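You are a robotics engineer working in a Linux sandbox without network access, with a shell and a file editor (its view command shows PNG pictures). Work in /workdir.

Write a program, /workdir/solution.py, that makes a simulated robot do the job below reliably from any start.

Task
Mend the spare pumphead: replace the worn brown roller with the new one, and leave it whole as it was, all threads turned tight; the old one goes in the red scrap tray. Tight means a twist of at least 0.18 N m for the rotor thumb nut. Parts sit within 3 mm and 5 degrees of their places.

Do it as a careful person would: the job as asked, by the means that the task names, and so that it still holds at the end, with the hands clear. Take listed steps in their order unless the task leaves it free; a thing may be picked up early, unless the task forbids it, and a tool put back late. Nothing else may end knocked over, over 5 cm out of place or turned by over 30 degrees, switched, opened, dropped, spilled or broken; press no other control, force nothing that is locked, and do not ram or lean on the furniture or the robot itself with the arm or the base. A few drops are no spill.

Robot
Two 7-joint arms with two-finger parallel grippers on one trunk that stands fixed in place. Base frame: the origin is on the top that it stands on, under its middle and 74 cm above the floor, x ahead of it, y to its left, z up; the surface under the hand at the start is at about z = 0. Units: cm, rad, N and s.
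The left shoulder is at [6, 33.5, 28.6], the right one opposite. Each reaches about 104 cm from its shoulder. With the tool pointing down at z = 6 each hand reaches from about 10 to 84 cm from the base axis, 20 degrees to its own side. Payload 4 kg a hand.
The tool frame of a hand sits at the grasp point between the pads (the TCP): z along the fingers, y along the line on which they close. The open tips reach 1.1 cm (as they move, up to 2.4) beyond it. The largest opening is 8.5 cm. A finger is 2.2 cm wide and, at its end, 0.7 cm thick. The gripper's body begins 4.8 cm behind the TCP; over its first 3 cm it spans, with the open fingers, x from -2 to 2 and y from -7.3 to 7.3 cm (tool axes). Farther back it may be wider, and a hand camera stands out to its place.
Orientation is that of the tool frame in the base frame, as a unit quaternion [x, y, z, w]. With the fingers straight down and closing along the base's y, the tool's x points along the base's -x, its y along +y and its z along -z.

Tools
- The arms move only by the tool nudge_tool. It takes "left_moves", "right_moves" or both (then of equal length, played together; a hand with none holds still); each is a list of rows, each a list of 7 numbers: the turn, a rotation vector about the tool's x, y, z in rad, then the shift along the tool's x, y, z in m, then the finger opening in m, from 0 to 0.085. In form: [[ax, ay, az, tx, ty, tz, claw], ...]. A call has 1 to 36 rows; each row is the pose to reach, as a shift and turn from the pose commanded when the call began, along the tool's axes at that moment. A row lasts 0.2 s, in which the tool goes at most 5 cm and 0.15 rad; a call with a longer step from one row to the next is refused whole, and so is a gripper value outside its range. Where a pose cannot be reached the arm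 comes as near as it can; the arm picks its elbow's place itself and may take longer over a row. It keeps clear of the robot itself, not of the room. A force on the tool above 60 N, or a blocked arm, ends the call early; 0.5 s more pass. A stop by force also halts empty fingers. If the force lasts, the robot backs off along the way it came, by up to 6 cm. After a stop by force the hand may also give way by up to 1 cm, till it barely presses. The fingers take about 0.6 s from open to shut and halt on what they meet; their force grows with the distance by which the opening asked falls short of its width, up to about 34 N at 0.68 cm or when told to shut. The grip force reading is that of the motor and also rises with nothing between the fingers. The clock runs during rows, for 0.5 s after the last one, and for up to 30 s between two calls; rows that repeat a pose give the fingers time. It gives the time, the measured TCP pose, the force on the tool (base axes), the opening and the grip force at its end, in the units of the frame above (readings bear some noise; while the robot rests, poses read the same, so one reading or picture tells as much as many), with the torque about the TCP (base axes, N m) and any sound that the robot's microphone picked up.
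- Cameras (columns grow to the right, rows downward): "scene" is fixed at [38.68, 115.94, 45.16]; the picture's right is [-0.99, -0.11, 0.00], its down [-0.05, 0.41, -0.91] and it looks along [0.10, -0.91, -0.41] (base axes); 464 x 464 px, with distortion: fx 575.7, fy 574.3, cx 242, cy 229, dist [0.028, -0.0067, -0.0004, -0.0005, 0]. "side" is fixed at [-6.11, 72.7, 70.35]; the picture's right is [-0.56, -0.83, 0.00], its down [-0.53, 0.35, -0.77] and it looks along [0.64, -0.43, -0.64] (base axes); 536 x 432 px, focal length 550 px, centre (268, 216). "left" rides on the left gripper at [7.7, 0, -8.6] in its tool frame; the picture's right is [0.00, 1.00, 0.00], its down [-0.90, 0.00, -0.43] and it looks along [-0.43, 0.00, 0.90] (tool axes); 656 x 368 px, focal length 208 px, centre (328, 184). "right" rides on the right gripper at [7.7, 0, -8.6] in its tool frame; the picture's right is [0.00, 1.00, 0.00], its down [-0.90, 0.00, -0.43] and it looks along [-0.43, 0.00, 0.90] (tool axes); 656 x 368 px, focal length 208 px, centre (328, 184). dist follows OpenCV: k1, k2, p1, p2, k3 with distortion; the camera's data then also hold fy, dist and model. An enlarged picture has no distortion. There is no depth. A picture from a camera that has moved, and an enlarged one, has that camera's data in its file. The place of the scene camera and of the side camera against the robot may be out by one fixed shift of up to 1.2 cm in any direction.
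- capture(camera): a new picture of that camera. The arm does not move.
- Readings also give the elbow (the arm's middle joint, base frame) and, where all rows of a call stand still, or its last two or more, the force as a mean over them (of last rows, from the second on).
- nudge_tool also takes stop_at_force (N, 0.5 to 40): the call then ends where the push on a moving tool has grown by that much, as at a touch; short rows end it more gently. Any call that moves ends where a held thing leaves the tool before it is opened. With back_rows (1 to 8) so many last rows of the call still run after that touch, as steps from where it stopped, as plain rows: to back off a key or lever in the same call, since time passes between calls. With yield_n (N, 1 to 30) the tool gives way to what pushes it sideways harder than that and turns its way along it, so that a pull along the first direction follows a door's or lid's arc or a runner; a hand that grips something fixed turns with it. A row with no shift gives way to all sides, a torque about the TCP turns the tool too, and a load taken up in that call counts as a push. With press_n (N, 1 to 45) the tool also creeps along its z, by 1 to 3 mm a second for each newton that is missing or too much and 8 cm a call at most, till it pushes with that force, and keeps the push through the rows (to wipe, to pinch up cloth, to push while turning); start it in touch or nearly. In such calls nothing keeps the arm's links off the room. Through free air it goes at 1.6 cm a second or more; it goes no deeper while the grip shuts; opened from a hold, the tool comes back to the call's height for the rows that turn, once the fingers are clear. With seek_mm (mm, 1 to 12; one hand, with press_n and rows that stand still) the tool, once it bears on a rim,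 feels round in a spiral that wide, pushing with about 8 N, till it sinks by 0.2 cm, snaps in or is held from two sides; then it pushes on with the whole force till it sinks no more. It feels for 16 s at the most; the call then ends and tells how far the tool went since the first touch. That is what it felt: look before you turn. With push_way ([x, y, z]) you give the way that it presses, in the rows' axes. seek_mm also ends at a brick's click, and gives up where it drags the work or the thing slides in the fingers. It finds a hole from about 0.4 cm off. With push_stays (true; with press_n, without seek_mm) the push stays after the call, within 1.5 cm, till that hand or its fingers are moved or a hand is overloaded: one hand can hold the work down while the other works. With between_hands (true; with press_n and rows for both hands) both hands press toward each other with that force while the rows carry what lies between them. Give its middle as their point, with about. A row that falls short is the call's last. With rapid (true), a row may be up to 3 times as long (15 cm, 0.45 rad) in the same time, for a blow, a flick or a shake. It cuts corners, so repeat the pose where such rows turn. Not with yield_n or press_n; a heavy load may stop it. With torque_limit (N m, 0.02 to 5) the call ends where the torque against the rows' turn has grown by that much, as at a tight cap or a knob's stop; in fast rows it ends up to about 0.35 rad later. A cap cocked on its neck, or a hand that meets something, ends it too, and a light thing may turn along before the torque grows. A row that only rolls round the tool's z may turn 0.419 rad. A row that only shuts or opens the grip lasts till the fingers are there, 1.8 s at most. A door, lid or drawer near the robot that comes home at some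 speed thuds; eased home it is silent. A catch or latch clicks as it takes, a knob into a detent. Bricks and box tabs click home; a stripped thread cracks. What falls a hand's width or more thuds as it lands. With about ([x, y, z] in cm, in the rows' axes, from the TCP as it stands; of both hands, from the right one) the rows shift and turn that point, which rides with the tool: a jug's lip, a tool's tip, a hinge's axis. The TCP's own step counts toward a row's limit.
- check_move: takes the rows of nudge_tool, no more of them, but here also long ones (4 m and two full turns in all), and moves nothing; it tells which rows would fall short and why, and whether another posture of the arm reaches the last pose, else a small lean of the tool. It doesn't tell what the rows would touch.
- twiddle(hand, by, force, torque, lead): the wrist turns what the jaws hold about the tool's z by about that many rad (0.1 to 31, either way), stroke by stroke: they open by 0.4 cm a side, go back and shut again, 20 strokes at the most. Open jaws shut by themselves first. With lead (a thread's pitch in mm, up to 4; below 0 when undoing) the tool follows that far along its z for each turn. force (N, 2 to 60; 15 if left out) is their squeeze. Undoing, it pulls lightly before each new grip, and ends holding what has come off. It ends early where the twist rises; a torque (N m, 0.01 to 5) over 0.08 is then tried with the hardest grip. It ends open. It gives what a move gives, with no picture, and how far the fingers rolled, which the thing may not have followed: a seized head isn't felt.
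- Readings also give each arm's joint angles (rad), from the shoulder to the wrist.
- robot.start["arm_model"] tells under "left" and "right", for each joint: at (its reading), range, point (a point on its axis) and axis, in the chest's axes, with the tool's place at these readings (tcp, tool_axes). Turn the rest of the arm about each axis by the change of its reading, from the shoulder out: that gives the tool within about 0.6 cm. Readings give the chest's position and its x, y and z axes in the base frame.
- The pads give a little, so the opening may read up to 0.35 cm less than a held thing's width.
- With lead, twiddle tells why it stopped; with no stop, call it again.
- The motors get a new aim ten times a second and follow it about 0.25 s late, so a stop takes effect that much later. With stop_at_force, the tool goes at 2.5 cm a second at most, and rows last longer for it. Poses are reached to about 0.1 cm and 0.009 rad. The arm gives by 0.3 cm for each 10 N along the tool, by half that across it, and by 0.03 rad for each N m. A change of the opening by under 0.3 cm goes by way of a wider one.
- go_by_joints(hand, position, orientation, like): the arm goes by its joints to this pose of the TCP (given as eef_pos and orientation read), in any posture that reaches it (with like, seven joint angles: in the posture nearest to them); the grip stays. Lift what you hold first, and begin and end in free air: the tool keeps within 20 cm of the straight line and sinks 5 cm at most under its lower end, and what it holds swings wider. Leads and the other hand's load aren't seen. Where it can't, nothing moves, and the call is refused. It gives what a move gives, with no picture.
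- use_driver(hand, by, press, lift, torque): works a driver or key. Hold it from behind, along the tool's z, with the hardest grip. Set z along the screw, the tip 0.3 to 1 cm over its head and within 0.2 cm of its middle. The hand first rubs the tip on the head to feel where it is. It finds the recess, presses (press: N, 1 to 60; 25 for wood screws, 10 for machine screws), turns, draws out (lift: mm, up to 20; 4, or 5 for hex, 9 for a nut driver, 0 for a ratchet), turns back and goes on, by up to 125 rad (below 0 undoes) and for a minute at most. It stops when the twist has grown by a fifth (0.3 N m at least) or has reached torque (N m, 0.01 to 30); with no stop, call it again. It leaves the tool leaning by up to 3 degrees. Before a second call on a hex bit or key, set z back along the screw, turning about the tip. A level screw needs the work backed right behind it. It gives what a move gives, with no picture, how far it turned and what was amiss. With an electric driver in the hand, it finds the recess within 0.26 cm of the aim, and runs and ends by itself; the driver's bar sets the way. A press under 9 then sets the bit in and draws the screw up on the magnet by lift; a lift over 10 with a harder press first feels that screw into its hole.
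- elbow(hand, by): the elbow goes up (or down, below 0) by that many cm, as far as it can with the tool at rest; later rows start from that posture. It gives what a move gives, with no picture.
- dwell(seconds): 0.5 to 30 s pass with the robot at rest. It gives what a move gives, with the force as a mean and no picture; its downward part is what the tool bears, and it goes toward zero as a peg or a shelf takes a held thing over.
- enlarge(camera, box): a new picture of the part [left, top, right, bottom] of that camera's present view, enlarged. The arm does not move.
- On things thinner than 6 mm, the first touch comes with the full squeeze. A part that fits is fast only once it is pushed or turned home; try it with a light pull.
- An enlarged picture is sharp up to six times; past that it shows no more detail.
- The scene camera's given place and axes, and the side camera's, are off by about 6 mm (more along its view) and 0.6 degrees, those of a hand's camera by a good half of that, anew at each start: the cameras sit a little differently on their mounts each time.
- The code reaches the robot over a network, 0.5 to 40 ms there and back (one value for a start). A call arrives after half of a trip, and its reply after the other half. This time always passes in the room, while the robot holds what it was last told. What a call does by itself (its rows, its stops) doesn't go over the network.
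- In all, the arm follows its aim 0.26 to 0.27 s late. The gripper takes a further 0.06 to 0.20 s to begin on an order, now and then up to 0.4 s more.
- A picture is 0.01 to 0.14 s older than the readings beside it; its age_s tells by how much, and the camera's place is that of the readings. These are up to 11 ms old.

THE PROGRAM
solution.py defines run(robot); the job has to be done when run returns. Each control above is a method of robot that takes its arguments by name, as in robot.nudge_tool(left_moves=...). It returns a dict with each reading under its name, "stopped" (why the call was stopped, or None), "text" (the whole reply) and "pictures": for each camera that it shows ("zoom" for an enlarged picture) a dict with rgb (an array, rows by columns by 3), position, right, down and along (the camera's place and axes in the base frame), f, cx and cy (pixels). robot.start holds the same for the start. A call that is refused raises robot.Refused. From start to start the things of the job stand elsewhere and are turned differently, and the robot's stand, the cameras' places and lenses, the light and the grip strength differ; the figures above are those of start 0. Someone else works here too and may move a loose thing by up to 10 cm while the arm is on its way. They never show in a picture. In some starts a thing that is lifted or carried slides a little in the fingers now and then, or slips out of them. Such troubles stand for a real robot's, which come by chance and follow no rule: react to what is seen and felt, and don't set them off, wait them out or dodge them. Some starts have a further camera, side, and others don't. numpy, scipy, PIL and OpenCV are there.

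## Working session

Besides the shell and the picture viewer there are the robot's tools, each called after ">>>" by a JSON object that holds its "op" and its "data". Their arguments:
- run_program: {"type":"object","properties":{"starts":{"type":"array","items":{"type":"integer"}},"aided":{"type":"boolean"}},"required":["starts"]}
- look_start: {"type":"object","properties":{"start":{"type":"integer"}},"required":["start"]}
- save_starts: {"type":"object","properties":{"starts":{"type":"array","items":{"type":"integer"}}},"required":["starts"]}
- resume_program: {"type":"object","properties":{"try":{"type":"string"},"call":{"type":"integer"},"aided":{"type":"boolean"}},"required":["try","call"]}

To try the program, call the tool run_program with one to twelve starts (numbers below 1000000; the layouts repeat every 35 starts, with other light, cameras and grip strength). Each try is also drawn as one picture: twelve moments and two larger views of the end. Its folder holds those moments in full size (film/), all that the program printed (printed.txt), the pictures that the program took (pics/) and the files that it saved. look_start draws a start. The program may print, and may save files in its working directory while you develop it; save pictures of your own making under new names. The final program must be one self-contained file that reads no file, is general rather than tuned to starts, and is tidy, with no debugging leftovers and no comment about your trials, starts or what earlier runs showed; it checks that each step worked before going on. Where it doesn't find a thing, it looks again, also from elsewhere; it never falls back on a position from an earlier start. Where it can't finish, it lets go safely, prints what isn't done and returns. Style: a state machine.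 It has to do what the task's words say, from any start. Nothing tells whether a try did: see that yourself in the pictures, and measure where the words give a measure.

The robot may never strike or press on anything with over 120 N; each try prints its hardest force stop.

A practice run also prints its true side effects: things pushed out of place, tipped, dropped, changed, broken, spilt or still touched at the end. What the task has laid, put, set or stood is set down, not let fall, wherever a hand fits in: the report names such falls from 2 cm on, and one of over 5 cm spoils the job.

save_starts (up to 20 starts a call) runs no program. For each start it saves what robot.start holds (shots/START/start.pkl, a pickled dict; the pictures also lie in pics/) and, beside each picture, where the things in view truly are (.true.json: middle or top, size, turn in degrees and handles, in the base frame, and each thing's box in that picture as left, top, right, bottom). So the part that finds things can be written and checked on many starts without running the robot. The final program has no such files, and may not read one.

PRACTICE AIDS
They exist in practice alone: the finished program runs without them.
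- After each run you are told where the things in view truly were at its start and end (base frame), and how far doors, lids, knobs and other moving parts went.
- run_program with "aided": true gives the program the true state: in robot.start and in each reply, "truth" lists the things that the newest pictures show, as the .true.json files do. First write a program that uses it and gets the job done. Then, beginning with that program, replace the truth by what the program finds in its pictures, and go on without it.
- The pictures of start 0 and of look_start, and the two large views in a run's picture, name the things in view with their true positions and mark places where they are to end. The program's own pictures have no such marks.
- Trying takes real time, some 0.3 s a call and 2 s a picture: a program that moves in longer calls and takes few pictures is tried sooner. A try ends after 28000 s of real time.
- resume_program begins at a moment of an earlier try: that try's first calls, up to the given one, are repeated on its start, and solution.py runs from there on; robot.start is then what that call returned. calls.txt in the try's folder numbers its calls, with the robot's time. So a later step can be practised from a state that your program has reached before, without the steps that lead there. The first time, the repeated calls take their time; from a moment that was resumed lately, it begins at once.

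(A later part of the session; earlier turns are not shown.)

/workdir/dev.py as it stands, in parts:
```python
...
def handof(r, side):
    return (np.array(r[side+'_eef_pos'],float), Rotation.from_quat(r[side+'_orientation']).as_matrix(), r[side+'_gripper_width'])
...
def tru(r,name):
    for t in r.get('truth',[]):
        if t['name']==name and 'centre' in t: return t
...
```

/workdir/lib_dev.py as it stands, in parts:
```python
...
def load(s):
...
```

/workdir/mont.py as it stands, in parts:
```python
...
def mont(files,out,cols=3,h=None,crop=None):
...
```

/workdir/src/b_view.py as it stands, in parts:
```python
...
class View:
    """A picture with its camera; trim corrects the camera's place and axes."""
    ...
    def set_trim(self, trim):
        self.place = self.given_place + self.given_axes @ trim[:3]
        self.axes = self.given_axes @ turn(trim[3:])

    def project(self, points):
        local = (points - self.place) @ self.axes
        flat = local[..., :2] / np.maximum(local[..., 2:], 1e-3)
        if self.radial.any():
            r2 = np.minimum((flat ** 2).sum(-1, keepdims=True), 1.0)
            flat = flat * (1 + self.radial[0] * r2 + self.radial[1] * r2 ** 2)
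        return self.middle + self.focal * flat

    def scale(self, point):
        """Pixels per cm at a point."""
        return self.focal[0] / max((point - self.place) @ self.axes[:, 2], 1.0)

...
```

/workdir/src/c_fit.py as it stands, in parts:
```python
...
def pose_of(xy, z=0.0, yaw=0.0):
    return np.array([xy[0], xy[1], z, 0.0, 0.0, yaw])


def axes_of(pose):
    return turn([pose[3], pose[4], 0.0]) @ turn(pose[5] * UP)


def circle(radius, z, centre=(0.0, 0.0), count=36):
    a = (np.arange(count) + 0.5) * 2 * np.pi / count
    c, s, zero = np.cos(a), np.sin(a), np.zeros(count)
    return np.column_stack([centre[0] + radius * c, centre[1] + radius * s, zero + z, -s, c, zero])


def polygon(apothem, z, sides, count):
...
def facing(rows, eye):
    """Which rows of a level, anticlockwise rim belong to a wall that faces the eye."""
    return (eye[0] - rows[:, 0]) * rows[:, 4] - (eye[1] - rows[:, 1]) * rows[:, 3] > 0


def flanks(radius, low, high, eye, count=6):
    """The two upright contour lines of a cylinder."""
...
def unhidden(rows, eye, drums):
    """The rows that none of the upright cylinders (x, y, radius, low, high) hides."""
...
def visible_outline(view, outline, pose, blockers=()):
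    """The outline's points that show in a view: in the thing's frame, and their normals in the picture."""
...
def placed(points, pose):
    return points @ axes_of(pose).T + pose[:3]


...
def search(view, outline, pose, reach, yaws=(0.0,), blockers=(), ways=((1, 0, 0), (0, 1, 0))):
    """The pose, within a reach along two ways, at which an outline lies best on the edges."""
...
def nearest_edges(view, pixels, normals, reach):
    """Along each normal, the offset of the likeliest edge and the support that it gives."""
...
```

```bash
cd /workdir; cat src/a_geom.py src/b_view.py src/c_fit.py; cat dev.py t1.py lib_dev.py mont.py
```

```text
import re

import cv2
import numpy as np
from scipy.spatial.transform import Rotation

# Lengths are in cm and angles in rad, in the base frame unless said otherwise.

UP = np.array([0.0, 0.0, 1.0])


def wrap(angle, period=2 * np.pi):
    return (angle + period / 2) % period - period / 2


def heading(angle):
    return np.array([np.cos(angle), np.sin(angle)])


def bearing(v):
    return float(np.arctan2(v[1], v[0]))


def at(xy, z):
    return np.array([xy[0], xy[1], z], float)


def apart(a, b):
    return float(np.hypot(a[0] - b[0], a[1] - b[1]))


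def turn(rotvec):
    return Rotation.from_rotvec(rotvec).as_matrix()


def turn_between(a, b):
    """The rotation vector, in base axes, that takes orientation a to b."""
    return Rotation.from_matrix(b @ a.T).as_rotvec()


def pointing_down(yaw):
    return turn(yaw * UP) @ np.diag([-1.0, 1.0, -1.0])


def tip_reach(opening):
    """How far the finger tips stand beyond the TCP at an opening."""
    return np.sqrt(5.715 ** 2 - (opening / 2 - 0.55) ** 2) - 3.255


# ---------------------------------------------------------------- pictures

class View:
    """A picture with its camera; trim corrects the camera's place and axes."""

    def __init__(self, picture, trim=np.zeros(6), hand=None):
        self.rgb = np.asarray(picture["rgb"], np.float32)
        self.given_place = np.array(picture["position"], float)
        u, _, vt = np.linalg.svd(np.array([picture[k] for k in ("right", "down", "along")], float).T)
        self.given_axes = u @ vt
        self.focal = np.array([picture["f"], picture.get("fy", picture["f"])], float)
        self.middle = np.array([picture["cx"], picture["cy"]], float) - 0.5
        self.radial = np.array(picture.get("dist", np.zeros(2)), float)[:2]
        self.hand = hand
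        self._slopes = {}
        self.set_trim(trim)

    def set_trim(self, trim):
        self.place = self.given_place + self.given_axes @ trim[:3]
        self.axes = self.given_axes @ turn(trim[3:])

    def project(self, points):
        local = (points - self.place) @ self.axes
        flat = local[..., :2] / np.maximum(local[..., 2:], 1e-3)
        if self.radial.any():
            r2 = np.minimum((flat ** 2).sum(-1, keepdims=True), 1.0)
            flat = flat * (1 + self.radial[0] * r2 + self.radial[1] * r2 ** 2)
        return self.middle + self.focal * flat

    def scale(self, point):
        """Pixels per cm at a point."""
        return self.focal[0] / max((point - self.place) @ self.axes[:, 2], 1.0)

    def sees(self, points, margin=3):
        """Which points lie in the picture and are not behind the camera's own fingers."""
        pixel = self.project(points)
        size = np.array(self.rgb.shape[1::-1])
        seen = ((pixel > margin) & (pixel < size - 1 - margin)).all(-1)
        if self.hand is not None:
            place, axes, opening = self.hand
            eye, local = (self.place - place) @ axes, (points - place) @ axes
            local[..., 1], eye[1] = np.abs(local[..., 1]), 0.0
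            ray = local - eye
            ray[np.abs(ray) < 1e-6] = 1e-6
            tip, half = tip_reach(opening), opening / 2
            for low, high in (([-1.3, half + 0.03, -4], [1.3, half + 1.9, tip + 0.2]),
                              ([-2.2, half - 0.1, -9], [2.2, 7.8, tip - 3.4]),
                              ([-4.0, -1, -12], [4.0, 5, -4.6])):
                a, b = (low - eye) / ray, (high - eye) / ray
                enter, leave = np.minimum(a, b).max(-1), np.maximum(a, b).min(-1)
                seen &= ~((enter < leave) & (enter < 1) & (leave > 0))
        return seen

    def colours(self, points):
        return sample(self.rgb, self.project(points))

    def slopes(self, blur):
        """The colour gradient along columns and rows, as two pictures."""
        if blur not in self._slopes:
            level = cv2.GaussianBlur(np.log(self.rgb + 25), (0, 0), blur)
            self._slopes[blur] = [cv2.Sobel(level, cv2.CV_32F, dx, 1 - dx, scale=(blur + 0.5) / 8) for dx in (1, 0)]
        return self._slopes[blur]

    def edge_strength(self, pixels, normals, blur):
        """The contrast of an edge with these normals at these pixels."""
        gx, gy = (sample(g, pixels) for g in self.slopes(blur))
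        nx, ny = normals[..., :1], normals[..., 1:]
        across = np.linalg.norm(gx * nx + gy * ny, axis=-1)
        along = np.linalg.norm(gy * nx - gx * ny, axis=-1)
        return np.maximum(across - 1.5 * along, 0)


def sample(image, pixels):
    grid = np.clip(pixels, -1e4, 1e4).astype(np.float32)
    grid = grid.reshape(-1, grid.shape[-2], 2)
    values = cv2.remap(image, grid, None, cv2.INTER_LINEAR, borderMode=cv2.BORDER_REPLICATE)
    return values.reshape(pixels.shape[:-1] + image.shape[2:])


# ---------------------------------------------------------------- outlines and their fit
# A pose is [x, y, z, tilt about x, tilt about y, yaw] of the middle of a thing's foot.
# An outline is an array of rows [point, tangent] in the thing's own frame, as seen from an eye.

def pose_of(xy, z=0.0, yaw=0.0):
    return np.array([xy[0], xy[1], z, 0.0, 0.0, yaw])


def axes_of(pose):
    return turn([pose[3], pose[4], 0.0]) @ turn(pose[5] * UP)


def circle(radius, z, centre=(0.0, 0.0), count=36):
    a = (np.arange(count) + 0.5) * 2 * np.pi / count
    c, s, zero = np.cos(a), np.sin(a), np.zeros(count)
    return np.column_stack([centre[0] + radius * c, centre[1] + radius * s, zero + z, -s, c, zero])


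def polygon(apothem, z, sides, count):
    rows = []
    for k in range(sides):
        out = heading(2 * np.pi * k / sides)
        along = np.array([-out[1], out[0]])
        for t in np.linspace(-0.85, 0.85, count) * apothem * np.tan(np.pi / sides):
            rows.append([*(apothem * out + t * along), z, *along, 0.0])
    return np.array(rows)


def facing(rows, eye):
    """Which rows of a level, anticlockwise rim belong to a wall that faces the eye."""
    return (eye[0] - rows[:, 0]) * rows[:, 4] - (eye[1] - rows[:, 1]) * rows[:, 3] > 0


def flanks(radius, low, high, eye, count=6):
    """The two upright contour lines of a cylinder."""
    distance = np.hypot(eye[0], eye[1])
    if distance < 1.5 * radius:
        return np.zeros((0, 6))
    return np.array([[*(radius * heading(bearing(eye) + side * np.arccos(radius / distance))), z, 0, 0, 1]
                     for side in (-1, 1) for z in np.linspace(low, high, count)])


def drum(radius, low, high, eye, bevel=0.0, count=40):
    """The contour of an upright cylinder."""
    top, foot = circle(radius - bevel, high - bevel, count=count), circle(radius - bevel, low + bevel, count=count)
    return np.vstack([top[~facing(top, eye)], foot[facing(foot, eye)], flanks(radius, low + 0.15, high - 0.15, eye)])


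def unhidden(rows, eye, drums):
    """The rows that none of the upright cylinders (x, y, radius, low, high) hides."""
    seen = np.ones(len(rows), bool)
    ray = eye - rows[:, :3]
    for x, y, radius, low, high in drums:
        span = np.clip((np.array([[low], [high]]) - rows[:, 2]) / ray[:, 2], 0, 1)
        off = rows[:, :2] - (x, y)
        nearest = np.clip(-(off * ray[:, :2]).sum(1) / ((ray[:, :2] ** 2).sum(1) + 1e-9), span[0], span[1])
        seen &= (span[1] <= span[0]) | (np.linalg.norm(off + nearest[:, None] * ray[:, :2], axis=1) > radius)
    return rows[seen]


def visible_outline(view, outline, pose, blockers=()):
    """The outline's points that show in a view: in the thing's frame, and their normals in the picture."""
    axes = axes_of(pose)
    rows = outline((view.place - pose[:3]) @ axes)
    rows = np.hstack([rows[:, :3] @ axes.T + pose[:3], rows[:, 3:] @ axes.T])
    rows = unhidden(rows[view.sees(rows[:, :3])], view.place, blockers)
    tangent = view.project(rows[:, :3] + 0.01 * rows[:, 3:]) - view.project(rows[:, :3])
    tangent /= np.linalg.norm(tangent, axis=1, keepdims=True) + 1e-12
    return (rows[:, :3] - pose[:3]) @ axes, tangent[:, ::-1] * (1, -1)


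def placed(points, pose):
    return points @ axes_of(pose).T + pose[:3]


def support(strength):
    return strength ** 2 / (strength ** 2 + 0.025 ** 2)


def search(view, outline, pose, reach, yaws=(0.0,), blockers=(), ways=((1, 0, 0), (0, 1, 0))):
    """The pose, within a reach along two ways, at which an outline lies best on the edges."""
    step = max(reach / 15, 1.5 / view.scale(pose[:3]))
    blur = round(min(max(0.6 * step * view.scale(pose[:3]), 1.0), 4.0))
    ticks = np.arange(-np.ceil(reach / step), np.ceil(reach / step) + 1) * step
    shifts = np.array([(a, b) for a in ticks for b in ticks]) @ np.array(ways, float)
    best, best_score = pose, -1.0
    for yaw in yaws:
        trial = pose + [0, 0, 0, 0, 0, yaw]
        points, normals = visible_outline(view, outline, trial, blockers)
        if len(points) < 12:
            continue
        pixels = view.project(placed(points, trial) + shifts[:, None])
        scores = support(view.edge_strength(pixels, normals, blur) / 2).mean(1)
        if scores.max() > best_score:
            best, best_score = trial + [*shifts[scores.argmax()], 0, 0, 0], scores.max()
    return best


def nearest_edges(view, pixels, normals, reach):
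    """Along each normal, the offset of the likeliest edge and the support that it gives."""
    offsets = np.arange(-np.ceil(reach) - 1, np.ceil(reach) + 1.1, 0.5)
    strength = view.edge_strength(pixels[:, None] + offsets[:, None] * normals[:, None], normals[:, None], 1)
    left, mid, right = strength[:, :-2], strength[:, 1:-1], strength[:, 2:]
    worth = ((mid >= left) & (mid > right)) * np.sqrt(mid) * np.exp(-(offsets[1:-1] / reach) ** 2)
    pick = (np.arange(len(pixels)), worth.argmax(1))
    between = (left - right)[pick] / np.minimum(2 * (left - 2 * mid + right)[pick], -1e-9)
    return offsets[1:-1][pick[1]] + 0.5 * np.clip(between, -1, 1), support(mid[pick]) * (worth[pick] > 0)


def fit(views, outline, pose, spread, blockers=(), trim=None, trim_spread=np.zeros(6)):
    """Pulls an outline onto the edges. spread tells how far each part of the pose may be off (0: fixed).

    With a trim, the camera's mounting is fitted too. Gives the pose, the share of the outline
    that lies on edges, and the trim."""
    first = np.concatenate([pose, np.zeros(6) if trim is None else trim])
    spread = np.concatenate([spread, trim_spread])
    free = np.flatnonzero(spread)
    state, share = first.copy(), 0.0

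    def pixels_at(values, seen):
        if trim is not None:
            for view in views:
                view.set_trim(values[6:])
        return [view.project(placed(points, values[:6])) for view, (points, _) in zip(views, seen)]

    for reach in (0.5, 0.3, 0.2, 0.12, 0.08, 0.08)[0 if trim is not None else 2:]:
        seen = [visible_outline(view, outline, state[:6], blockers) for view in views]
        if min(len(points) for points, _ in seen) < 12:
            return state[:6], 0.0, state[6:]
        normals = np.vstack([n for _, n in seen])
        here = pixels_at(state, seen)
        widths = [max(reach * view.scale(state[:3]), 2.0) for view in views]
        found = [nearest_edges(view, p, n, w) for view, p, (_, n), w in zip(views, here, seen, widths)]
        gap, weight = (np.concatenate(column) for column in zip(*found))
        width = np.concatenate([np.full(len(p), w) for p, w in zip(here, widths)])
        slope = np.column_stack([
            ((np.vstack(pixels_at(state + 1e-3 * np.eye(12)[k], seen)) - np.vstack(here)) * normals).sum(1) / 1e-3
            for k in free])
        step = np.zeros(len(free))
        for _ in range(5):
            miss = (gap - slope @ step) / width
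            trust = weight / (1 + (2.5 * miss) ** 2) ** 2
            step = np.linalg.solve(slope.T * trust @ slope + np.diag(4 / spread[free] ** 2),
                                   slope.T @ (trust * gap) + 4 * (first - state)[free] / spread[free] ** 2)
        state[free] += step
        pixels_at(state, seen)
        share = float(np.mean(weight * (np.abs(miss) < 0.7)))
    return state[:6], share, state[6:]

import pickle, glob, numpy as np, cv2, sys
from mont import mont
def build(parts='abcd'):
    return ''.join(open(f).read() for f in sorted(glob.glob('/workdir/src/*.py')) if f.split('/')[-1][0] in parts)
def handof(r, side):
    return (np.array(r[side+'_eef_pos'],float), Rotation.from_quat(r[side+'_orientation']).as_matrix(), r[side+'_gripper_width'])
def draw(view, outline, pose, blockers=(), k=2, crop=True, im=None, col=(255,0,255)):
    if im is None: im=cv2.resize(view.rgb.astype(np.uint8),None,fx=k,fy=k,interpolation=cv2.INTER_CUBIC)
    p,n=visible_outline(view,outline,pose,blockers)
    for u,v in view.project(placed(p,pose)):
        cv2.circle(im,(int(((u+.5)*k-.5)*8),int(((v+.5)*k-.5)*8)),8,col,-1,cv2.LINE_AA,3)
    if crop: h,w=im.shape[:2]; im=im[:,(w-h)//2:(w+h)//2].copy()
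    return im
def tru(r,name):
    for t in r.get('truth',[]):
        if t['name']==name and 'centre' in t: return t
exec(build())
from dev import *
D=dict(pa=6.4,pz=1.0,oa=5.4,oz=3.0,kr=1.4,kb=0.08)
def mk(D):
    def o(eye):
        pt=polygon(D['pa'],D['pz'],4,16); 
        ot,ob=polygon(D['oa'],D['oz'],8,7),polygon(D['oa'],D['pz'],8,7)
        rows=np.vstack([pt,ot[~facing(ot,eye)],ob[facing(ob,eye)],circle(2.8,6.57,count=40)])
        rows=unhidden(rows,eye,[(0,0,5.3,1,2.9),(0,0,2.7,6,6.5),(0,0,1.5,7,12.1)])
        return np.vstack([rows,drum(D['kr'],10.1,12.1,eye,D['kb'])])
    return o
ims=[]
for s in (1,5,17,20,23,30):
    L=pickle.load(open(f'runs/011_start{s}/log.pkl','rb'))
    t=tru(L[0][2],'spare pumphead'); pose=pose_of(t['centre'],0,np.radians(t['yaw']))
    last=None; V=[]
    for tag,side,r in L:
        if tag in('highz','lowz'): V.append(View(r['pictures']['zoom'],hand=handof(r,side) if side+'_eef_pos' in r else None))
    if s==1: print([k for k in r])
    p,sh,trim=fit(V,mk(D),pose,[1,1,0,0,0,.1],trim=np.zeros(6),trim_spread=[.4,.4,.4,.007,.007,.007])
    p,sh,trim=fit(V,mk(D),p,[1,1,0,0,0,.1],trim=trim,trim_spread=[.4,.4,.4,.007,.007,.007])
    print(s,np.round(p-pose,3),round(sh,2),np.round(trim,4))
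    if s in(1,20,23): ims+=[draw(V[k],mk(D),p) for k in (1,4)]
mont([ims[k] for k in (0,2,4,1,3,5)],'view/a.png',3,h=620)
import pickle, json, glob, os
import numpy as np
def load(s):
    d=pickle.load(open(f'/workdir/shots/{s}/start.pkl','rb'))
    th={}
    for f in sorted(glob.glob(f'/workdir/shots/{s}/pics/*.true.json')):
        for t in json.load(open(f))['things']:
            key=(t['name'], tuple(t.get('centre',t.get('top'))))
            th[key]=t
    return d,list(th.values())
import sys
from PIL import Image, ImageDraw
def mont(files,out,cols=3,h=None,crop=None):
    ims=[]
    for f in files:
        i=Image.open(f).convert('RGB') if isinstance(f,str) else Image.fromarray(f)
        if h: i=i.resize((int(i.width*h/i.height),h),Image.LANCZOS)
        if isinstance(f,str): ImageDraw.Draw(i).text((2,2),f.split('/')[-1],fill=(255,255,0))
        ims.append(i)
    rows=[ims[k:k+cols] for k in range(0,len(ims),cols)]
    W=max(sum(i.width for i in r) for r in rows); H=sum(max(i.height for i in r) for r in rows)
    o=Image.new('RGB',(W,H)); y=0
    for r in rows:
        x=0
        for i in r: o.paste(i,(x,y)); x+=i.width
        y+=max(i.height for i in r)
    o.save(out)
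if __name__=='__main__':
    mont(sys.argv[3:],sys.argv[1],int(sys.argv[2]))
```

```bash
cd /workdir; cat solution.py; cat base_dev.py; cat topdown.py
```

```text
import numpy as np, cv2, pickle, time
from scipy.spatial.transform import Rotation as Rot

def wrap(a): return (a+np.pi) % (2*np.pi)-np.pi
def down(yaw): return Rot.from_euler('z', yaw).as_matrix() @ np.diag([-1., 1., -1.])
LOG = []
class Hand:
    def __init__(s, robot, side):
        s.r = robot; s.side = side; s.last = robot.start; s.gap = 8.5
        m = robot.start['arm_model'][side]
        s.base = np.array(m['point'][0][:2]); s.sign = -np.sign(np.dot(m['axis'][6], m['tool_axes'][2]))
        s.ap, s.aR = s.p, s.R
    @property
    def p(s): return np.array(s.last[s.side+'_eef_pos'], float)
    @property
    def R(s): return Rot.from_quat(s.last[s.side+'_orientation']).as_matrix()
    def az(s, p): return np.arctan2(p[1]-s.base[1], p[0]-s.base[0])
    def yaw(s):
        y = np.arctan2(-s.aR[0,1], s.aR[1,1]); g = s.az(s.ap)+np.pi+s.sign*s.last[s.side+'_joint angles'][6]
        return g+wrap(y-g)
    def rows(s, p, yaw, step):
        y0 = s.yaw(); y1 = s.az(p)+np.pi+wrap(yaw-s.az(p)-np.pi)
        n = int(max(1, np.ceil(np.linalg.norm(p-s.ap)/step), np.ceil(abs(y1-y0)/0.14)))
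        return [(s.ap+(p-s.ap)*k/n, down(y0+(y1-y0)*k/n)) for k in range(1, n+1)]
    def enc(s, path): return [[*map(float, Rot.from_matrix(s.aR.T@R).as_rotvec()), *map(float, s.aR.T@(p-s.ap)/100), s.gap/100] for p, R in path]
    def move(s, p, yaw=None, step=4.5, **kw):
        p = np.array(p, float); path = s.rows(p, s.yaw() if yaw is None else yaw, step)
        for k in range(0, len(path), 21):
            part = path[k:k+21]
            s.last = s.r.nudge_tool(**{s.side+'_moves': s.enc(part)}, **kw)
            tp, tR = part[-1]
            e = s.p-tp; er = Rot.from_matrix(s.R@tR.T).as_rotvec()
            print(s.side, s.last['time'], 'to', np.round(tp,1), 'err', np.round(e,2), np.round(er,3), 'j', np.round(s.last[s.side+'_joint angles'],2), 'el', s.last[s.side+'_elbow'], (s.last['stopped'] or '')[:150])
            if s.last['stopped']:
                s.ap, s.aR = s.p, s.R; return
            s.ap = tp+0.5*e; s.aR = Rot.from_rotvec(0.4*er).as_matrix()@tR
    def cap(s, tag):
        r = s.r.capture(camera=s.side); LOG.append((tag, s.side, r))
    def zoom(s, tag, pt, half):
        R = s.R; c = dict(position=s.p+R@[7.7,0,-8.6], right=R@[0,1,0], down=R@[-.9026,0,-.4305], along=R@[-.4305,0,.9026], f=208.2, cx=328, cy=184)
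        v = np.array(pt)-c['position']; z = v@c['along']
        u = c['cx']+c['f']*(v@c['right'])/z; w = c['cy']+c['f']*(v@c['down'])/z; h = c['f']*half/z
        r = s.r.enlarge(camera=s.side, box=[int(u-h), int(max(0,w-h)), int(u+h), int(w+h)]); LOG.append((tag, s.side, r))
def truth(name):
    for tag, side, r in LOG:
        for t in r['truth']:
            if t['name'] == name and 'centre' in t: return np.array(t['centre'])
def run(robot):
    t0 = time.time()
    LOG.append(('start', None, robot.start))
    H = [Hand(robot, k) for k in ('left', 'right')]
    for h in H:
        a = h.az(h.p); h.move([*(h.base+30*np.array([np.cos(a), np.sin(a)])), 51])
    for h in H: h.cap('park')
    P = truth('spare pumphead'); P[2] = 0; T = truth('red scrap tray'); N = truth('new roller')
    def cost(h):
        d = [np.linalg.norm(x[:2]-h.base) for x in (P, T, N)]
        return sum(w*(max(0, 27-x)+2*max(0, x-66)) for w, x in zip((5, 2, 0.3), d))+0.02*abs(d[0]-45)
    h = min(H, key=cost); az = h.az(P)
    y0 = h.yaw(); sg = np.sign(y0-h.az(h.p)-np.pi)
    for rel in (2.0*sg, 0, -2.0*sg):
        h.move(P+[0,0,27], az+np.pi+rel); h.cap('high'); h.zoom('highz', P+[0,0,4], 10)
    for rel in (-2.0*sg, 0):
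        h.move(P+[0,0,17], az+np.pi+rel); h.zoom('lowz', P+[0,0,4], 9)
    h.gap = 5
    h.move(P+[0,0,12.7], step=1.5); h.move(P+[0,0,12.7]); h.gap = 0; h.move(P+[0,0,12.7]); h.zoom('covergrip', P+[0,0,9], 7)
    h.move(P+[0,0,21.5], step=1.5); h.zoom('coverheld', P+[0,0,16], 8)
    print('real', time.time()-t0)
    h.move(P+[0,0,12.3], step=.5, stop_at_force=3); h.gap = 5; h.move(h.ap); h.move(P+[0,0,20])
    for a in H:
        for rel in (0, 1.5, -1.5):
            rows = a.enc([([N[0], N[1], a.ap[2]], a.aR)][:0]+[(np.array([N[0], N[1], 14]), down(a.az(N)+np.pi+rel)), (np.array([N[0], N[1], 3.5]), down(a.az(N)+np.pi+rel))])
            try:
                r = robot.check_move(**{a.side+'_moves': rows}); print('check', a.side, rel, round(np.linalg.norm(N[:2]-a.base)), {k: v for k, v in r.items() if k != 'truth'})
            except robot.Refused as e: print('refused', e)
    pickle.dump(LOG, open('log.pkl', 'wb'))
    print('real', time.time()-t0)
import numpy as np, cv2, pickle, time
from scipy.spatial.transform import Rotation as Rot
from PIL import Image

def down(yaw):
    return Rot.from_euler('z', yaw).as_matrix() @ np.diag([-1., 1., -1.])

FIX = {}
class Arm:
    def __init__(s, robot, side):
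        s.r = robot; s.side = side; s.last = robot.start; s.open = robot.start[side+'_gripper_width']
        s.open = min(s.open, 8.5)
    @property
    def p(s): return np.array(s.last[s.side+'_eef_pos'], float)
    @property
    def R(s): return Rot.from_quat(s.last[s.side+'_orientation']).as_matrix()
    def show(s, tag):
        l = s.last; k = s.side
        print(tag, 't', l['time'], 'p', l[k+'_eef_pos'], 'q', l[k+'_orientation'], 'F', l[k+'_ft_force'], 'T', l[k+'_torque'], 'w', l[k+'_gripper_width'], 'gf', l[k+'_gripper_force'], 'j7', l[k+'_joint angles'][6], 'stop', l['stopped'])
    def move(s, p=None, R=None, w=None, step=4.0, hold=0, **kw):
        p0, R0 = s.p, s.R
        p = p0 if p is None else np.array(p, float); R = R0 if R is None else R
        if w is not None: s.open = w
        d = R0.T @ (p-p0); rv = Rot.from_matrix(R0.T @ R).as_rotvec()
        n = int(max(1, np.ceil(np.linalg.norm(d)/step), np.ceil(np.linalg.norm(rv)/0.14)))
        rows = [list(rv*k/n)+list(d*k/n/100)+[s.open/100] for k in range(1, n+1)]
        rows += [rows[-1]]*hold
        s.last = s.r.nudge_tool(**{s.side+'_moves': [[float(x) for x in r] for r in rows]}, **kw)
        return s.last
    def zoom(s, pt, half, name=None, cam=None):
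        cam = cam or s.side
        if cam == s.side:
            R = s.R; c = dict(position=s.p+R@[7.7,0,-8.6], right=R@[0,1,0], down=R@[-.9026,0,-.4305], along=R@[-.4305,0,.9026], f=208.2, cx=328, cy=184)
        else:
            if cam not in FIX: FIX[cam] = s.r.start.get('pictures', {}).get(cam) or s.r.capture(camera=cam)['pictures'][cam]
            c = FIX[cam]
        v = np.array(pt)-c['position']; z = v@c['along']
        u = c['cx']+c['f']*(v@c['right'])/z; w = c['cy']+c['f']*(v@c['down'])/z; h = c['f']*half/z
        box = [int(u-h), int(w-h), int(u+h), int(w+h)]
        r = s.r.enlarge(camera=cam, box=box)
        z = r['pictures']['zoom']
        if name: Image.fromarray(z['rgb']).save(name+'.png'); pickle.dump((z, s.last), open(name+'.pkl','wb'))
        return z
def truth(r, name):
    for t in r['truth']:
        if t['name'] == name and 'centre' in t: return t
def tr(r, *names):
    for t in r.get('truth', []):
        if any(n in t['name'] for n in names): print('   truth', t['name'], t.get('centre'), t.get('yaw'), t.get('tilt'), t.get('foot_top_z'))
def extra(r):
    return [l for l in r['text'].split('\n') if not l.startswith(('time','left_','right_','chest'))]
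from lib_dev import *
import cv2
from mont import mont
def proj(c,P):
    v=P-c['position']; z=v@c['along']; z=np.where(z>1,z,np.nan)
    x=v@c['right']/z; y=v@c['down']/z
    if 'dist' in c:
        k1,k2,p1,p2,k3=c['dist']; r2=x*x+y*y; s=1+k1*r2+k2*r2**2+k3*r2**3
        x,y=x*s+2*p1*x*y+p2*(r2+2*x*x), y*s+p1*(r2+2*y*y)+2*p2*x*y
        x=np.where(r2<1,x,np.nan)
    return c['cx']+c['f']*x, c['cy']+c.get('fy',c['f'])*y
if __name__=='__main__':
  ims=[]
  xs=np.arange(100,-30,-0.5); ys=np.arange(90,-90,-0.5)
  X,Y=np.meshgrid(xs,ys,indexing='ij'); P=np.dstack([X,Y,0*X])
  for s in range(35):
    d,th=load(s); st=[]
    for k,c in d['pictures'].items():
        u,v=proj(c,P); im=c['rgb'].astype(np.float32)
        if k in('left','right'):
            im=im.copy(); im[215:][im[215:].max(2)<70]=np.nan
        st.append(cv2.remap(im,np.nan_to_num(u,nan=-9).astype(np.float32),np.nan_to_num(v,nan=-9).astype(np.float32),cv2.INTER_NEAREST,borderValue=(np.nan,)*3))
    st=np.array(st); blue=np.nan_to_num((st[...,2]-st[...,0])/(st.sum(-1)+30),nan=-9)
    o=np.nan_to_num(np.take_along_axis(st,blue.argmax(0)[None,...,None],0)[0]).astype(np.uint8).copy()
    px=lambda p:(int((90-p[1])*2),int((100-p[0])*2))
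    for p in([6,33],[6,-33],[0,0]): cv2.circle(o,px(p),9,(255,255,255),1)
    for p in([6,33],[6,-33]): cv2.circle(o,px(p),48,(255,255,255),1)
    for t in th:
        col={'spare pumphead':(0,0,255),'new roller':(255,255,0),'red scrap tray':(255,0,0),'green spares tray':(0,255,0)}.get(t['name'])
        if col and 'centre' in t: cv2.circle(o,px(t['centre']),int(t['size'][0]),col,2)
    for h in('left','right'): cv2.drawMarker(o,px(d[h+'_eef_pos']),(255,0,255),0,10,2)
    cv2.putText(o,str(s),(3,20),0,0.7,(255,255,0),2)
    ims.append(o)
  mont(ims,'view/a.png',5)
```

```bash
cd /workdir; python -c "
from lib_dev import *
d,th=load(0)
for t in th: print(t)
print(d.keys())
print(d['arm_model'])
print(d['text'][:1500])
"; ls runs/007_start0 runs/008_start0 runs/010_start0 runs/006_start0 runs/011_start1
```

```text
{'name': 'spare pumphead', 'centre': [43.0, 36.7, 4.2], 'size': [12.8, 12.8, 8.5], 'yaw': -175.0, 'tilt': 0, 'foot_top_z': [0.0, 8.5], 'box': [227, 274, 336, 357]}
{'name': 'new roller', 'centre': [36.0, 21.8, 1.2], 'size': [2.0, 2.0, 2.4], 'yaw': 67.0, 'tilt': 0, 'foot_top_z': [0.0, 2.4], 'box': [371, 288, 385, 306]}
{'name': 'white roller', 'centre': [41.3, 35.5, 4.7], 'size': [2.0, 2.0, 2.4], 'yaw': -175.0, 'tilt': 0, 'foot_top_z': [3.5, 5.9], 'box': [287, 291, 300, 307]}
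{'name': 'white roller', 'centre': [44.9, 35.8, 4.7], 'size': [2.0, 2.0, 2.4], 'yaw': -175.0, 'tilt': 0, 'foot_top_z': [3.5, 5.9]}
{'name': 'rotor disc', 'centre': [43.0, 36.7, 6.3], 'size': [5.6, 5.6, 0.6], 'yaw': -175.0, 'tilt': 0, 'foot_top_z': [6.0, 6.6], 'box': [264, 275, 299, 302]}
{'name': 'brass collar', 'centre': [43.0, 36.7, 7.2], 'size': [2.2, 2.2, 1.2], 'yaw': -175.0, 'tilt': 0, 'foot_top_z': [6.6, 7.8], 'box': [275, 281, 289, 291]}
{'name': 'rotor thumb nut', 'centre': [43.0, 36.7, 8.6], 'size': [2.6, 2.6, 1.7], 'yaw': -175.0, 'tilt': 0, 'foot_top_z': [7.8, 9.5], 'box': [274, 274, 290, 284]}
{'name': 'clear rotor cover', 'centre': [43.0, 36.7, 7.6], 'size': [9.5, 9.5, 9.1], 'yaw': -175.0, 'tilt': 0, 'foot_top_z': [3.0, 12.1], 'box': [251, 250, 312, 324]}
{'name': 'worn brown roller', 'centre': [42.9, 38.8, 4.7], 'size': [2.0, 2.0, 2.4], 'yaw': -175.0, 'tilt': 0, 'foot_top_z': [3.5, 5.9], 'box': [265, 294, 278, 310]}
{'name': 'red scrap tray', 'top': [61.9, 60.6, 0.4], 'size': [10.8, 8.8], 'yaw': -157.0}
{'name': 'green spares tray', 'centre': [24.4, 30.9, 0.6], 'size': [10.0, 9.0, 1.2], 'yaw': -137.0, 'tilt': 0, 'foot_top_z': [0.0, 1.2], 'box': [350, 343, 422, 407]}
{'name': 'red scrap tray', 'centre': [61.9, 60.6, 1.4], 'size': [12.0, 10.0, 2.8], 'yaw': -157.0, 'tilt': 0, 'foot_top_z': [0.0, 2.8], 'box': [52, 263, 145, 336]}
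dict_keys(['stopped', 'text', 'time', 'left_eef_pos', 'left_orientation', 'left_ft_force', 'left_torque', 'left_gripper_width', 'left_gripper_force', 'left_joint angles', 'left_elbow', 'right_eef_pos', 'right_orientation', 'right_ft_force', 'right_torque', 'right_gripper_width', 'right_gripper_force', 'right_joint angles', 'right_elbow', 'chest position', 'chest axes', 'pictures', 'arm_model'])
{'left': {'at': [-0.02932, 0.17261, 0.64158, 1.5776, -0.10402, 1.42593, -2.46249], 'range': [[-3.05433, 3.05433], [-2.19911, 2.19911], [-3.05433, 3.05433], [0.03491, 2.53073], [-3.05433, 3.05433], [-2.04204, 2.04204], [-3.05433, 3.05433]], 'point': [[6.0, 33.0, -12.83], [5.98, 33.54, 0.0], [9.58, 34.28, 20.73], [13.58, 33.89, 41.39], [30.02, 46.34, 38.32], [38.19, 52.9, 36.79], [38.2, 52.89, 20.04]], 'axis': [[0.0, 0.0, -1.0], [-0.0292, 0.9996, 0.0], [0.1716, 0.005, 0.9851], [-0.6128, 0.7835, 0.1028], [0.7702, 0.6213, -0.1442], [-0.6279, 0.7783, -0.0001], [0.0001, 0.0, -1.0]], 'slides': [False, False, False, False, False, False, False], 'tcp': [38.2, 52.89, 5.84], 'tool_axes': [[-1.0, 0.0003, -0.0001], [0.0003, 1.0, 0.0], [0.0001, 0.0, -1.0]]}, 'right': {'at': [0.89483, 0.48468, -0.00349, 1.34111, 0.00157, 1.31563, 2.2431], 'range': [[-3.05433, 3.05433], [-2.19911, 2.19911], [-3.05433, 3.05433], [0.03491, 2.53073], [-3.05433, 3.05433], [-2.04204, 2.04204], [-3.05433, 3.05433]], 'point': [[6.0, -33.0, -12.83], [6.42, -33.34, 0.0], [13.05, -26.09, 18.62], [18.69, -18.04, 37.23], [30.75, -1.87, 31.98], [37.12, 6.16, 29.3], [37.11, 6.17, 12.56]], 'axis': [[0.0, 0.0, 1.0], [-0.7801, 0.6257, 0.0], [-0.2916, -0.3635, -0.8848], [-0.782, 0.6233, 0.0017], [-0.6028, -0.757, 0.2523], [-0.7823, 0.6229, 0.0001], [-0.0001, -0.0001, 1.0]], 'slides': [False, False, False, False, False, False, False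], 'tcp': [37.11, 6.18, -1.65], 'tool_axes': [[-1.0, 0.0003, -0.0001], [0.0003, 1.0, 0.0001], [0.0001, 0.0001, -1.0]]}}
time: 0.0
left_eef_pos: [38.23, 52.89, 34.41]
left_orientation: [0.0, 1.0, 0.0, 0.0]
left_ft_force: [-0.6, -0.7, 0.0]
left_torque: [-0.01, -0.02, 0.02]
left_gripper_width: 8.54
left_gripper_force: 0.1
left_joint angles: [-0.03, 0.173, 0.642, 1.578, -0.105, 1.426, -2.463]
left_elbow: [13.55, 33.71, 70.11]
right_eef_pos: [37.12, 6.18, 26.93]
right_orientation: [0.0, 1.0, 0.0, 0.0]
right_ft_force: [0.6, 0.6, -0.2]
right_torque: [0.0, 0.0, 0.0]
right_gripper_width: 8.53
right_gripper_force: 0.1
right_joint angles: [0.895, 0.485, -0.003, 1.34, 0.002, 1.316, 2.243]
right_elbow: [18.89, -17.94, 65.86]
chest position: [0.01, 0.0, 28.58]
chest axes: [[1.0, -0.0002, 0.0], [0.0002, 1.0, 0.0], [0.0, 0.0, 1.0]]
runs/006_start0:
calls.txt
film.png
n2.pkl
n2.png
n2s.pkl
n2s.png
n3.pkl
n3.png
n3s.pkl
n3s.png
printed.txt
solution.py

runs/007_start0:
calls.txt
collar_grip.pkl
collar_grip.png
collar_grips.pkl
collar_grips.png
collar_held.pkl
collar_held.png
collar_helds.pkl
collar_helds.png
collar_pre.pkl
collar_pre.png
collar_table.pkl
collar_table.png
disc_grip.pkl
disc_grip.png
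disc_grips.pkl
disc_grips.png
disc_held.pkl
disc_held.png
disc_helds.pkl
disc_helds.png
disc_pre.pkl
disc_pre.png
disc_table.pkl
disc_table.png
film.png
nut_table.pkl
nut_table.png
open.pkl
open.png
opend.pkl
opend.png
opens.pkl
opens.png
pind.pkl
pind.png
printed.txt
solution.py
worn_grip.pkl
worn_grip.png
worn_grips.pkl
worn_grips.png
worn_held.pkl
worn_held.png
worn_helds.pkl
worn_helds.png
worn_pre.pkl
worn_pre.png

runs/008_start0:
calls.txt
collar_held.pkl
collar_held.png
collar_in.pkl
collar_in.png
collar_pre.pkl
collar_pre.png
disc_held.pkl
disc_held.png
disc_in.pkl
disc_in.png
disc_pre.pkl
disc_pre.png
film.png
new_held.pkl
new_held.png
new_in.pkl
new_in.png
new_pre.pkl
new_pre.png
nut_held.pkl
nut_held.png
nut_pre.pkl
nut_pre.png
printed.txt
solution.py
worn_table.pkl
worn_table.png

runs/010_start0:
calls.txt
collar_in.pkl
collar_in.png
disc_in.pkl
disc_in.png
film.png
n2s.pkl
n2s.png
new_in.pkl
new_in.png
printed.txt
solution.py

runs/011_start1:
calls.txt
film.png
log.pkl
printed.txt
solution.py
```

View /workdir/view/a.png

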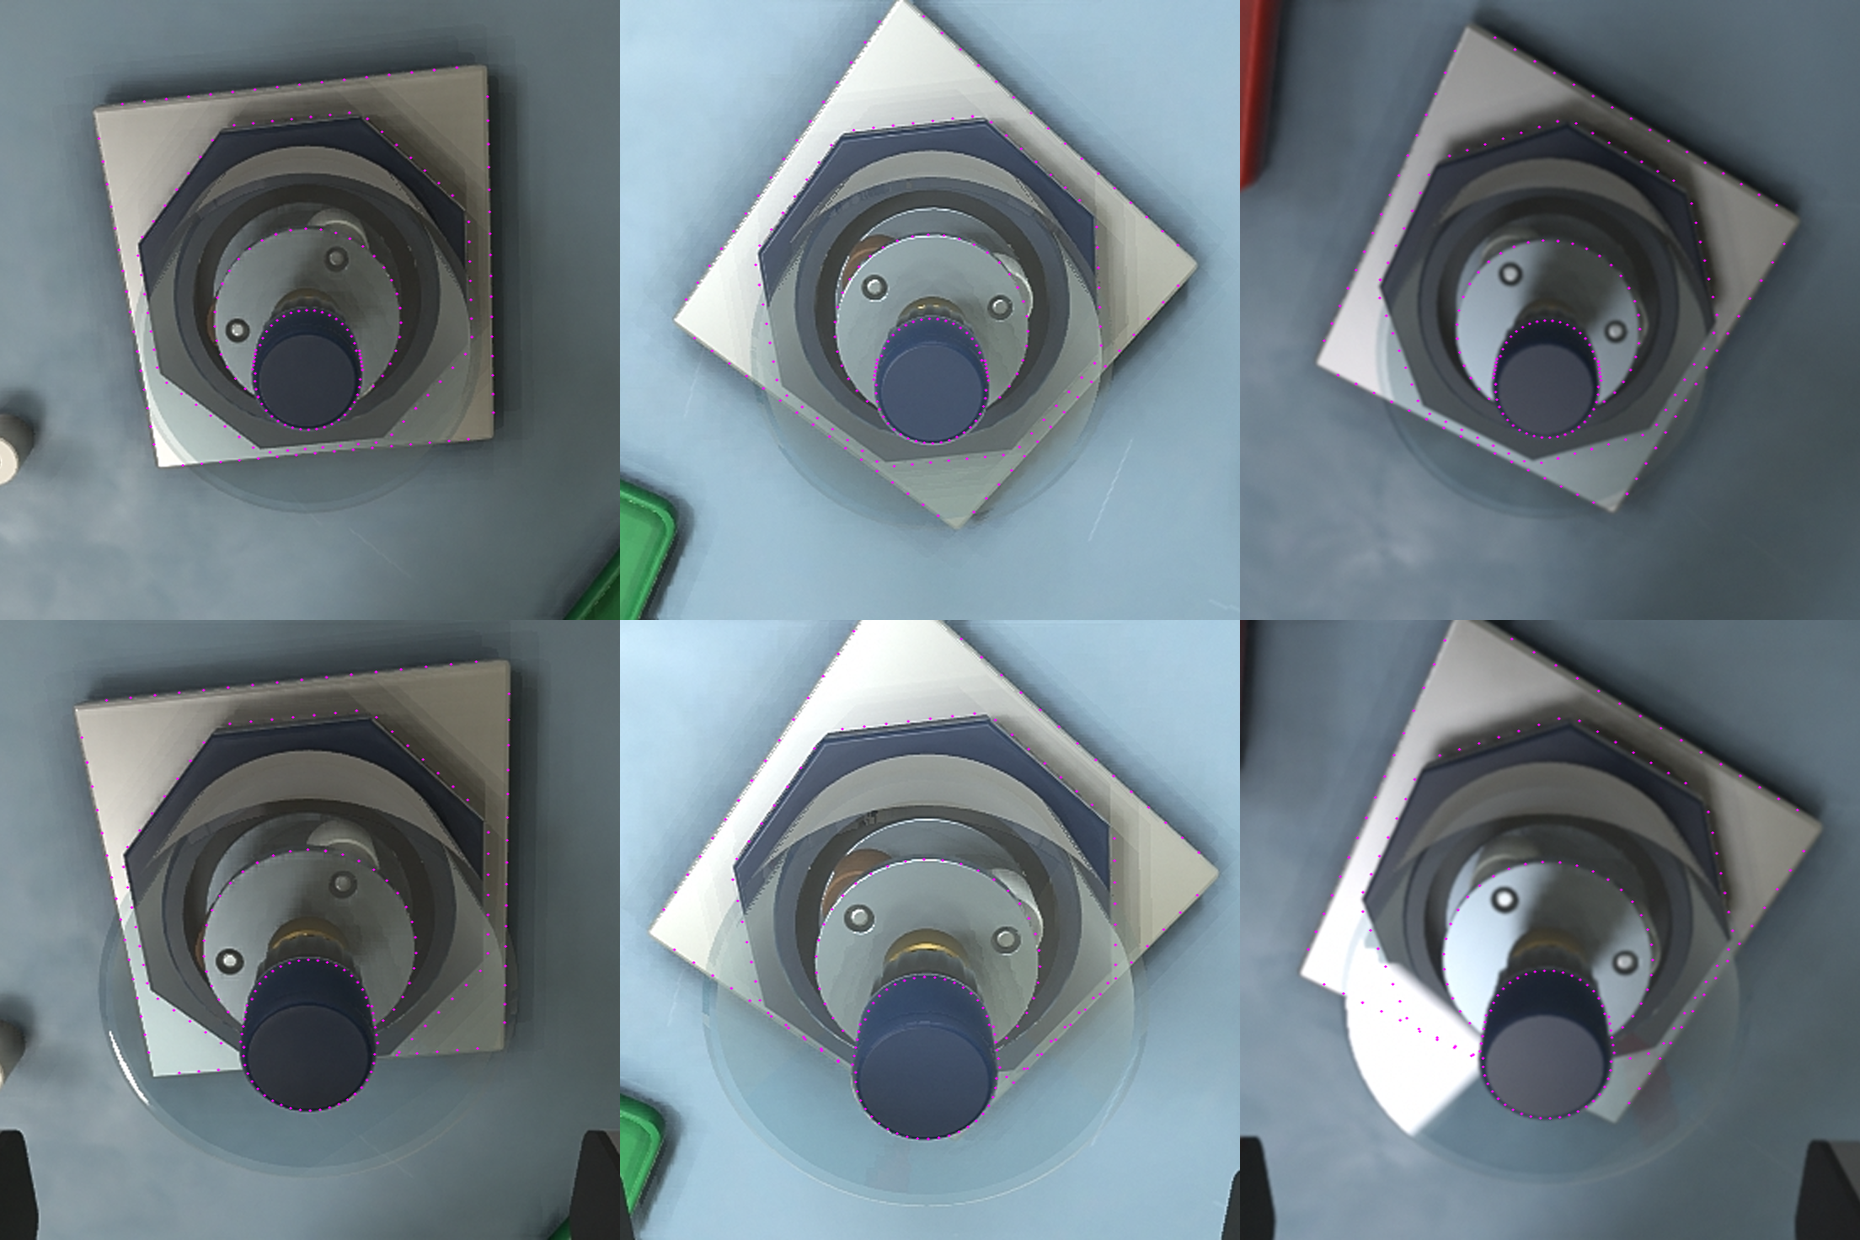

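```bash
cd /workdir; cat > t2.py <<'EOF'
from dev import *
names=['pa','pz','oa','oz','ob','dr','dz','kr','kz','kl','ri','riz','hr','hz']
D0=dict(pa=6.4,pz=1.0,oa=5.22,oz=3.0,ob=1.0,dr=2.8,dz=6.6,kr=1.4,kz=12.05,kl=10.1,ri=3.65,riz=4.0,hr=2.1,hz=6.6)
def rows_of(D,eye):
    pt=polygon(D['pa'],D['pz'],4,16); 
    ot,ob=polygon(D['oa'],D['oz'],8,7),polygon(D['oa'],D['ob'],8,7)
    kt,kf=circle(D['kr'],D['kz']),circle(D['kr'],D['kl'])
    return np.vstack([pt,ot,ob,circle(D['dr'],D['dz'],count=40),kt,kf,flanks(D['kr'],10.3,11.9,eye)]), np.concatenate([np.ones(len(pt),bool),~facing(ot,eye),facing(ob,eye),np.ones(40,bool),~facing(kt,eye),facing(kf,eye),np.ones(len(flanks(D['kr'],10.3,11.9,eye)),bool)]), np.concatenate([np.full(len(pt),0),np.full(len(ot),1),np.full(len(ob),2),np.full(40,3),np.full(36,4),np.full(36,5),np.full(len(flanks(D['kr'],10.3,11.9,eye)),6)])
S=[]
for s in (1,5,17,20,23,30):
    L=pickle.load(open(f'runs/011_start{s}/log.pkl','rb'))
    t=tru(L[0][2],'spare pumphead'); pose=pose_of(t['centre'],0,np.radians(t['yaw']))
    V=[View(r['pictures']['zoom'],hand=handof(r,side) if side+'_eef_pos' in r else None) for tag,side,r in L if tag in('highz','lowz')]
    S.append(dict(s=s,V=V,p0=pose.copy(),p=pose.copy(),trim=np.zeros(6)))
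def mk(D):
    def o(eye):
        r,m,g=rows_of(D,eye); k=r[m&(g>=4)]
        return np.vstack([unhidden(r[m&(g<4)],eye,[(0,0,5.1,1,2.9),(0,0,2.7,6,6.5),(0,0,1.5,7,12.1)]),k])
    return o
D=dict(D0)
for e in S:
    p=e['p']
    # coarse
    print(e['s'],[np.round((search(v,mk(D),p,1.5)-p)[:2],2) for v in e['V']])
    for k in range(2): p,sh,e['trim']=fit(e['V'],mk(D),p,[1,1,0,0,0,.1],trim=e['trim'],trim_spread=[.4,.4,.4,.007,.007,.007])
    e['p']=p; print(e['s'],np.round(p-e['p0'],3),round(sh,2),np.round(e['trim'],4))
# residuals by group
from collections import defaultdict
R=defaultdict(list)
for e in S:
    for v in e['V']:
        v.set_trim(e['trim']); ax=axes_of(e['p']); eye=(v.place-e['p'][:3])@ax
        r,m,g=rows_of(D,eye)
        for gi in range(7):
            rr=r[m&(g==gi)]
            if gi<4: rr=unhidden(rr,eye,[(0,0,5.1,1,2.9),(0,0,2.7,6,6.5),(0,0,1.5,7,12.1)])
            if len(rr)<1: continue
            pts,n=visible_outline(v,lambda _:rr,e['p'])
            if len(pts)<1: continue
            px=v.project(placed(pts,e['p'])); gap,w=nearest_edges(v,px,n,0.2*v.scale(e['p'][:3]))
            if gi==0: out=np.where((np.abs(pts[:,:1])>np.abs(pts[:,1:2])),np.sign(pts)*[1,0,0],np.sign(pts)*[0,1,0])
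            elif gi in(1,2):
                a=np.round(np.arctan2(pts[:,1],pts[:,0])/(np.pi/4))*np.pi/4; out=np.column_stack([np.cos(a),np.sin(a),0*a])
            else: out=pts*[1,1,0]/np.linalg.norm(pts[:,:2],axis=1,keepdims=True)
            jr=((v.project(placed(pts+.01*out,e['p']))-px)*n).sum(1)/.01; jz=((v.project(placed(pts+[0,0,.01],e['p']))-px)*n).sum(1)/.01
            R[gi].append(np.column_stack([gap,w,jr,jz]))
for gi,l in R.items():
    a=np.vstack(l); x=np.zeros(2)
    for _ in range(10):
        w=a[:,1]/(1+((a[:,0]-a[:,2:]@x)/1.0)**2)**2; x=np.linalg.solve(a[:,2:].T*w@a[:,2:]+np.eye(2)*10,a[:,2:].T@(w*a[:,0]))
    print(['plate','octtop','octfoot','disc','knobtop','knobfoot','flank'][gi],len(a),'dr,dz',np.round(x,3),'w',w.mean().round(2))
EOF
time python t2.py
```

```text
1 [array([-0.3,  0.2]), array([0.3, 0.1]), array([ 0. , -0.3]), array([ 0. , -0.2]), array([0.2, 0.1])]
1 [-0.009 -0.033  0.     0.     0.     0.008] 0.8 [ 0.1024  0.0185 -0.1804 -0.0075 -0.0004  0.0003]
5 [array([0., 0.]), array([-0.2, -0.1]), array([-0.1, -0.1]), array([-0.1, -0.1]), array([-0.1, -0.1])]
5 [-0.121 -0.062  0.     0.     0.     0.006] 0.72 [ 0.0178 -0.0219  0.1322  0.0025 -0.     -0.0004]
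17 [array([-0.3,  0. ]), array([ 0.2, -0.2]), array([-0.1,  0.5]), array([-0.1,  0.3]), array([ 0.2, -0.1])]
17 [-0.126  0.043  0.     0.     0.    -0.006] 0.74 [-0.0617  0.3792  0.6462  0.0098 -0.0034 -0.0019]
20 [array([ 0.2, -0.2]), array([ 0.1, -0.2]), array([ 0. , -0.1]), array([0.1, 0. ]), array([ 0.2, -0.1])]
20 [ 0.017 -0.126  0.     0.     0.     0.006] 0.77 [ 0.1269  0.0148  0.8271  0.0094 -0.0024 -0.0012]
23 [array([-0.1, -0.2]), array([-0.1,  0.1]), array([0.1, 0. ]), array([0.2, 0. ]), array([-0.1,  0.2])]
23 [-0.    -0.078  0.     0.     0.    -0.003] 0.71 [ 0.2535  0.0588 -0.5194  0.0009 -0.0035 -0.0025]
30 [array([-0.7,  0.1]), array([-0.1, -0.8]), array([0.5, 0.1]), array([0.4, 0. ]), array([-0.3, -0.6])]
30 [0.186 0.063 0.    0.    0.    0.001] 0.37 [-0.2231 -0.289  -0.9471 -0.0117  0.0014  0.0012]
plate 1812 dr,dz [0.    0.012] w 0.6
octtop 1118 dr,dz [ 0.136 -0.313] w 0.48
octfoot 455 dr,dz [0.052 0.872] w 0.4
disc 924 dr,dz [-0.005 -0.077] w 0.48
knobtop 603 dr,dz [-0.06  -0.024] w 0.36
knobfoot 477 dr,dz [-0.034 -0.02 ] w 0.44
flank 360 dr,dz [-0.02 -0.  ] w 0.51
real	0m6.539s
user	0m4.065s
sys	0m2.694s
```

```bash
cd /workdir; python -c "
from mont import mont
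r='runs/007_start0/'
mont([r+f+'.png' for f in ('opens','opend','open','disc_pre','worn_pre','worn_held')],'view/a.png',2,h=520)
"
```

```text
(no output)
```

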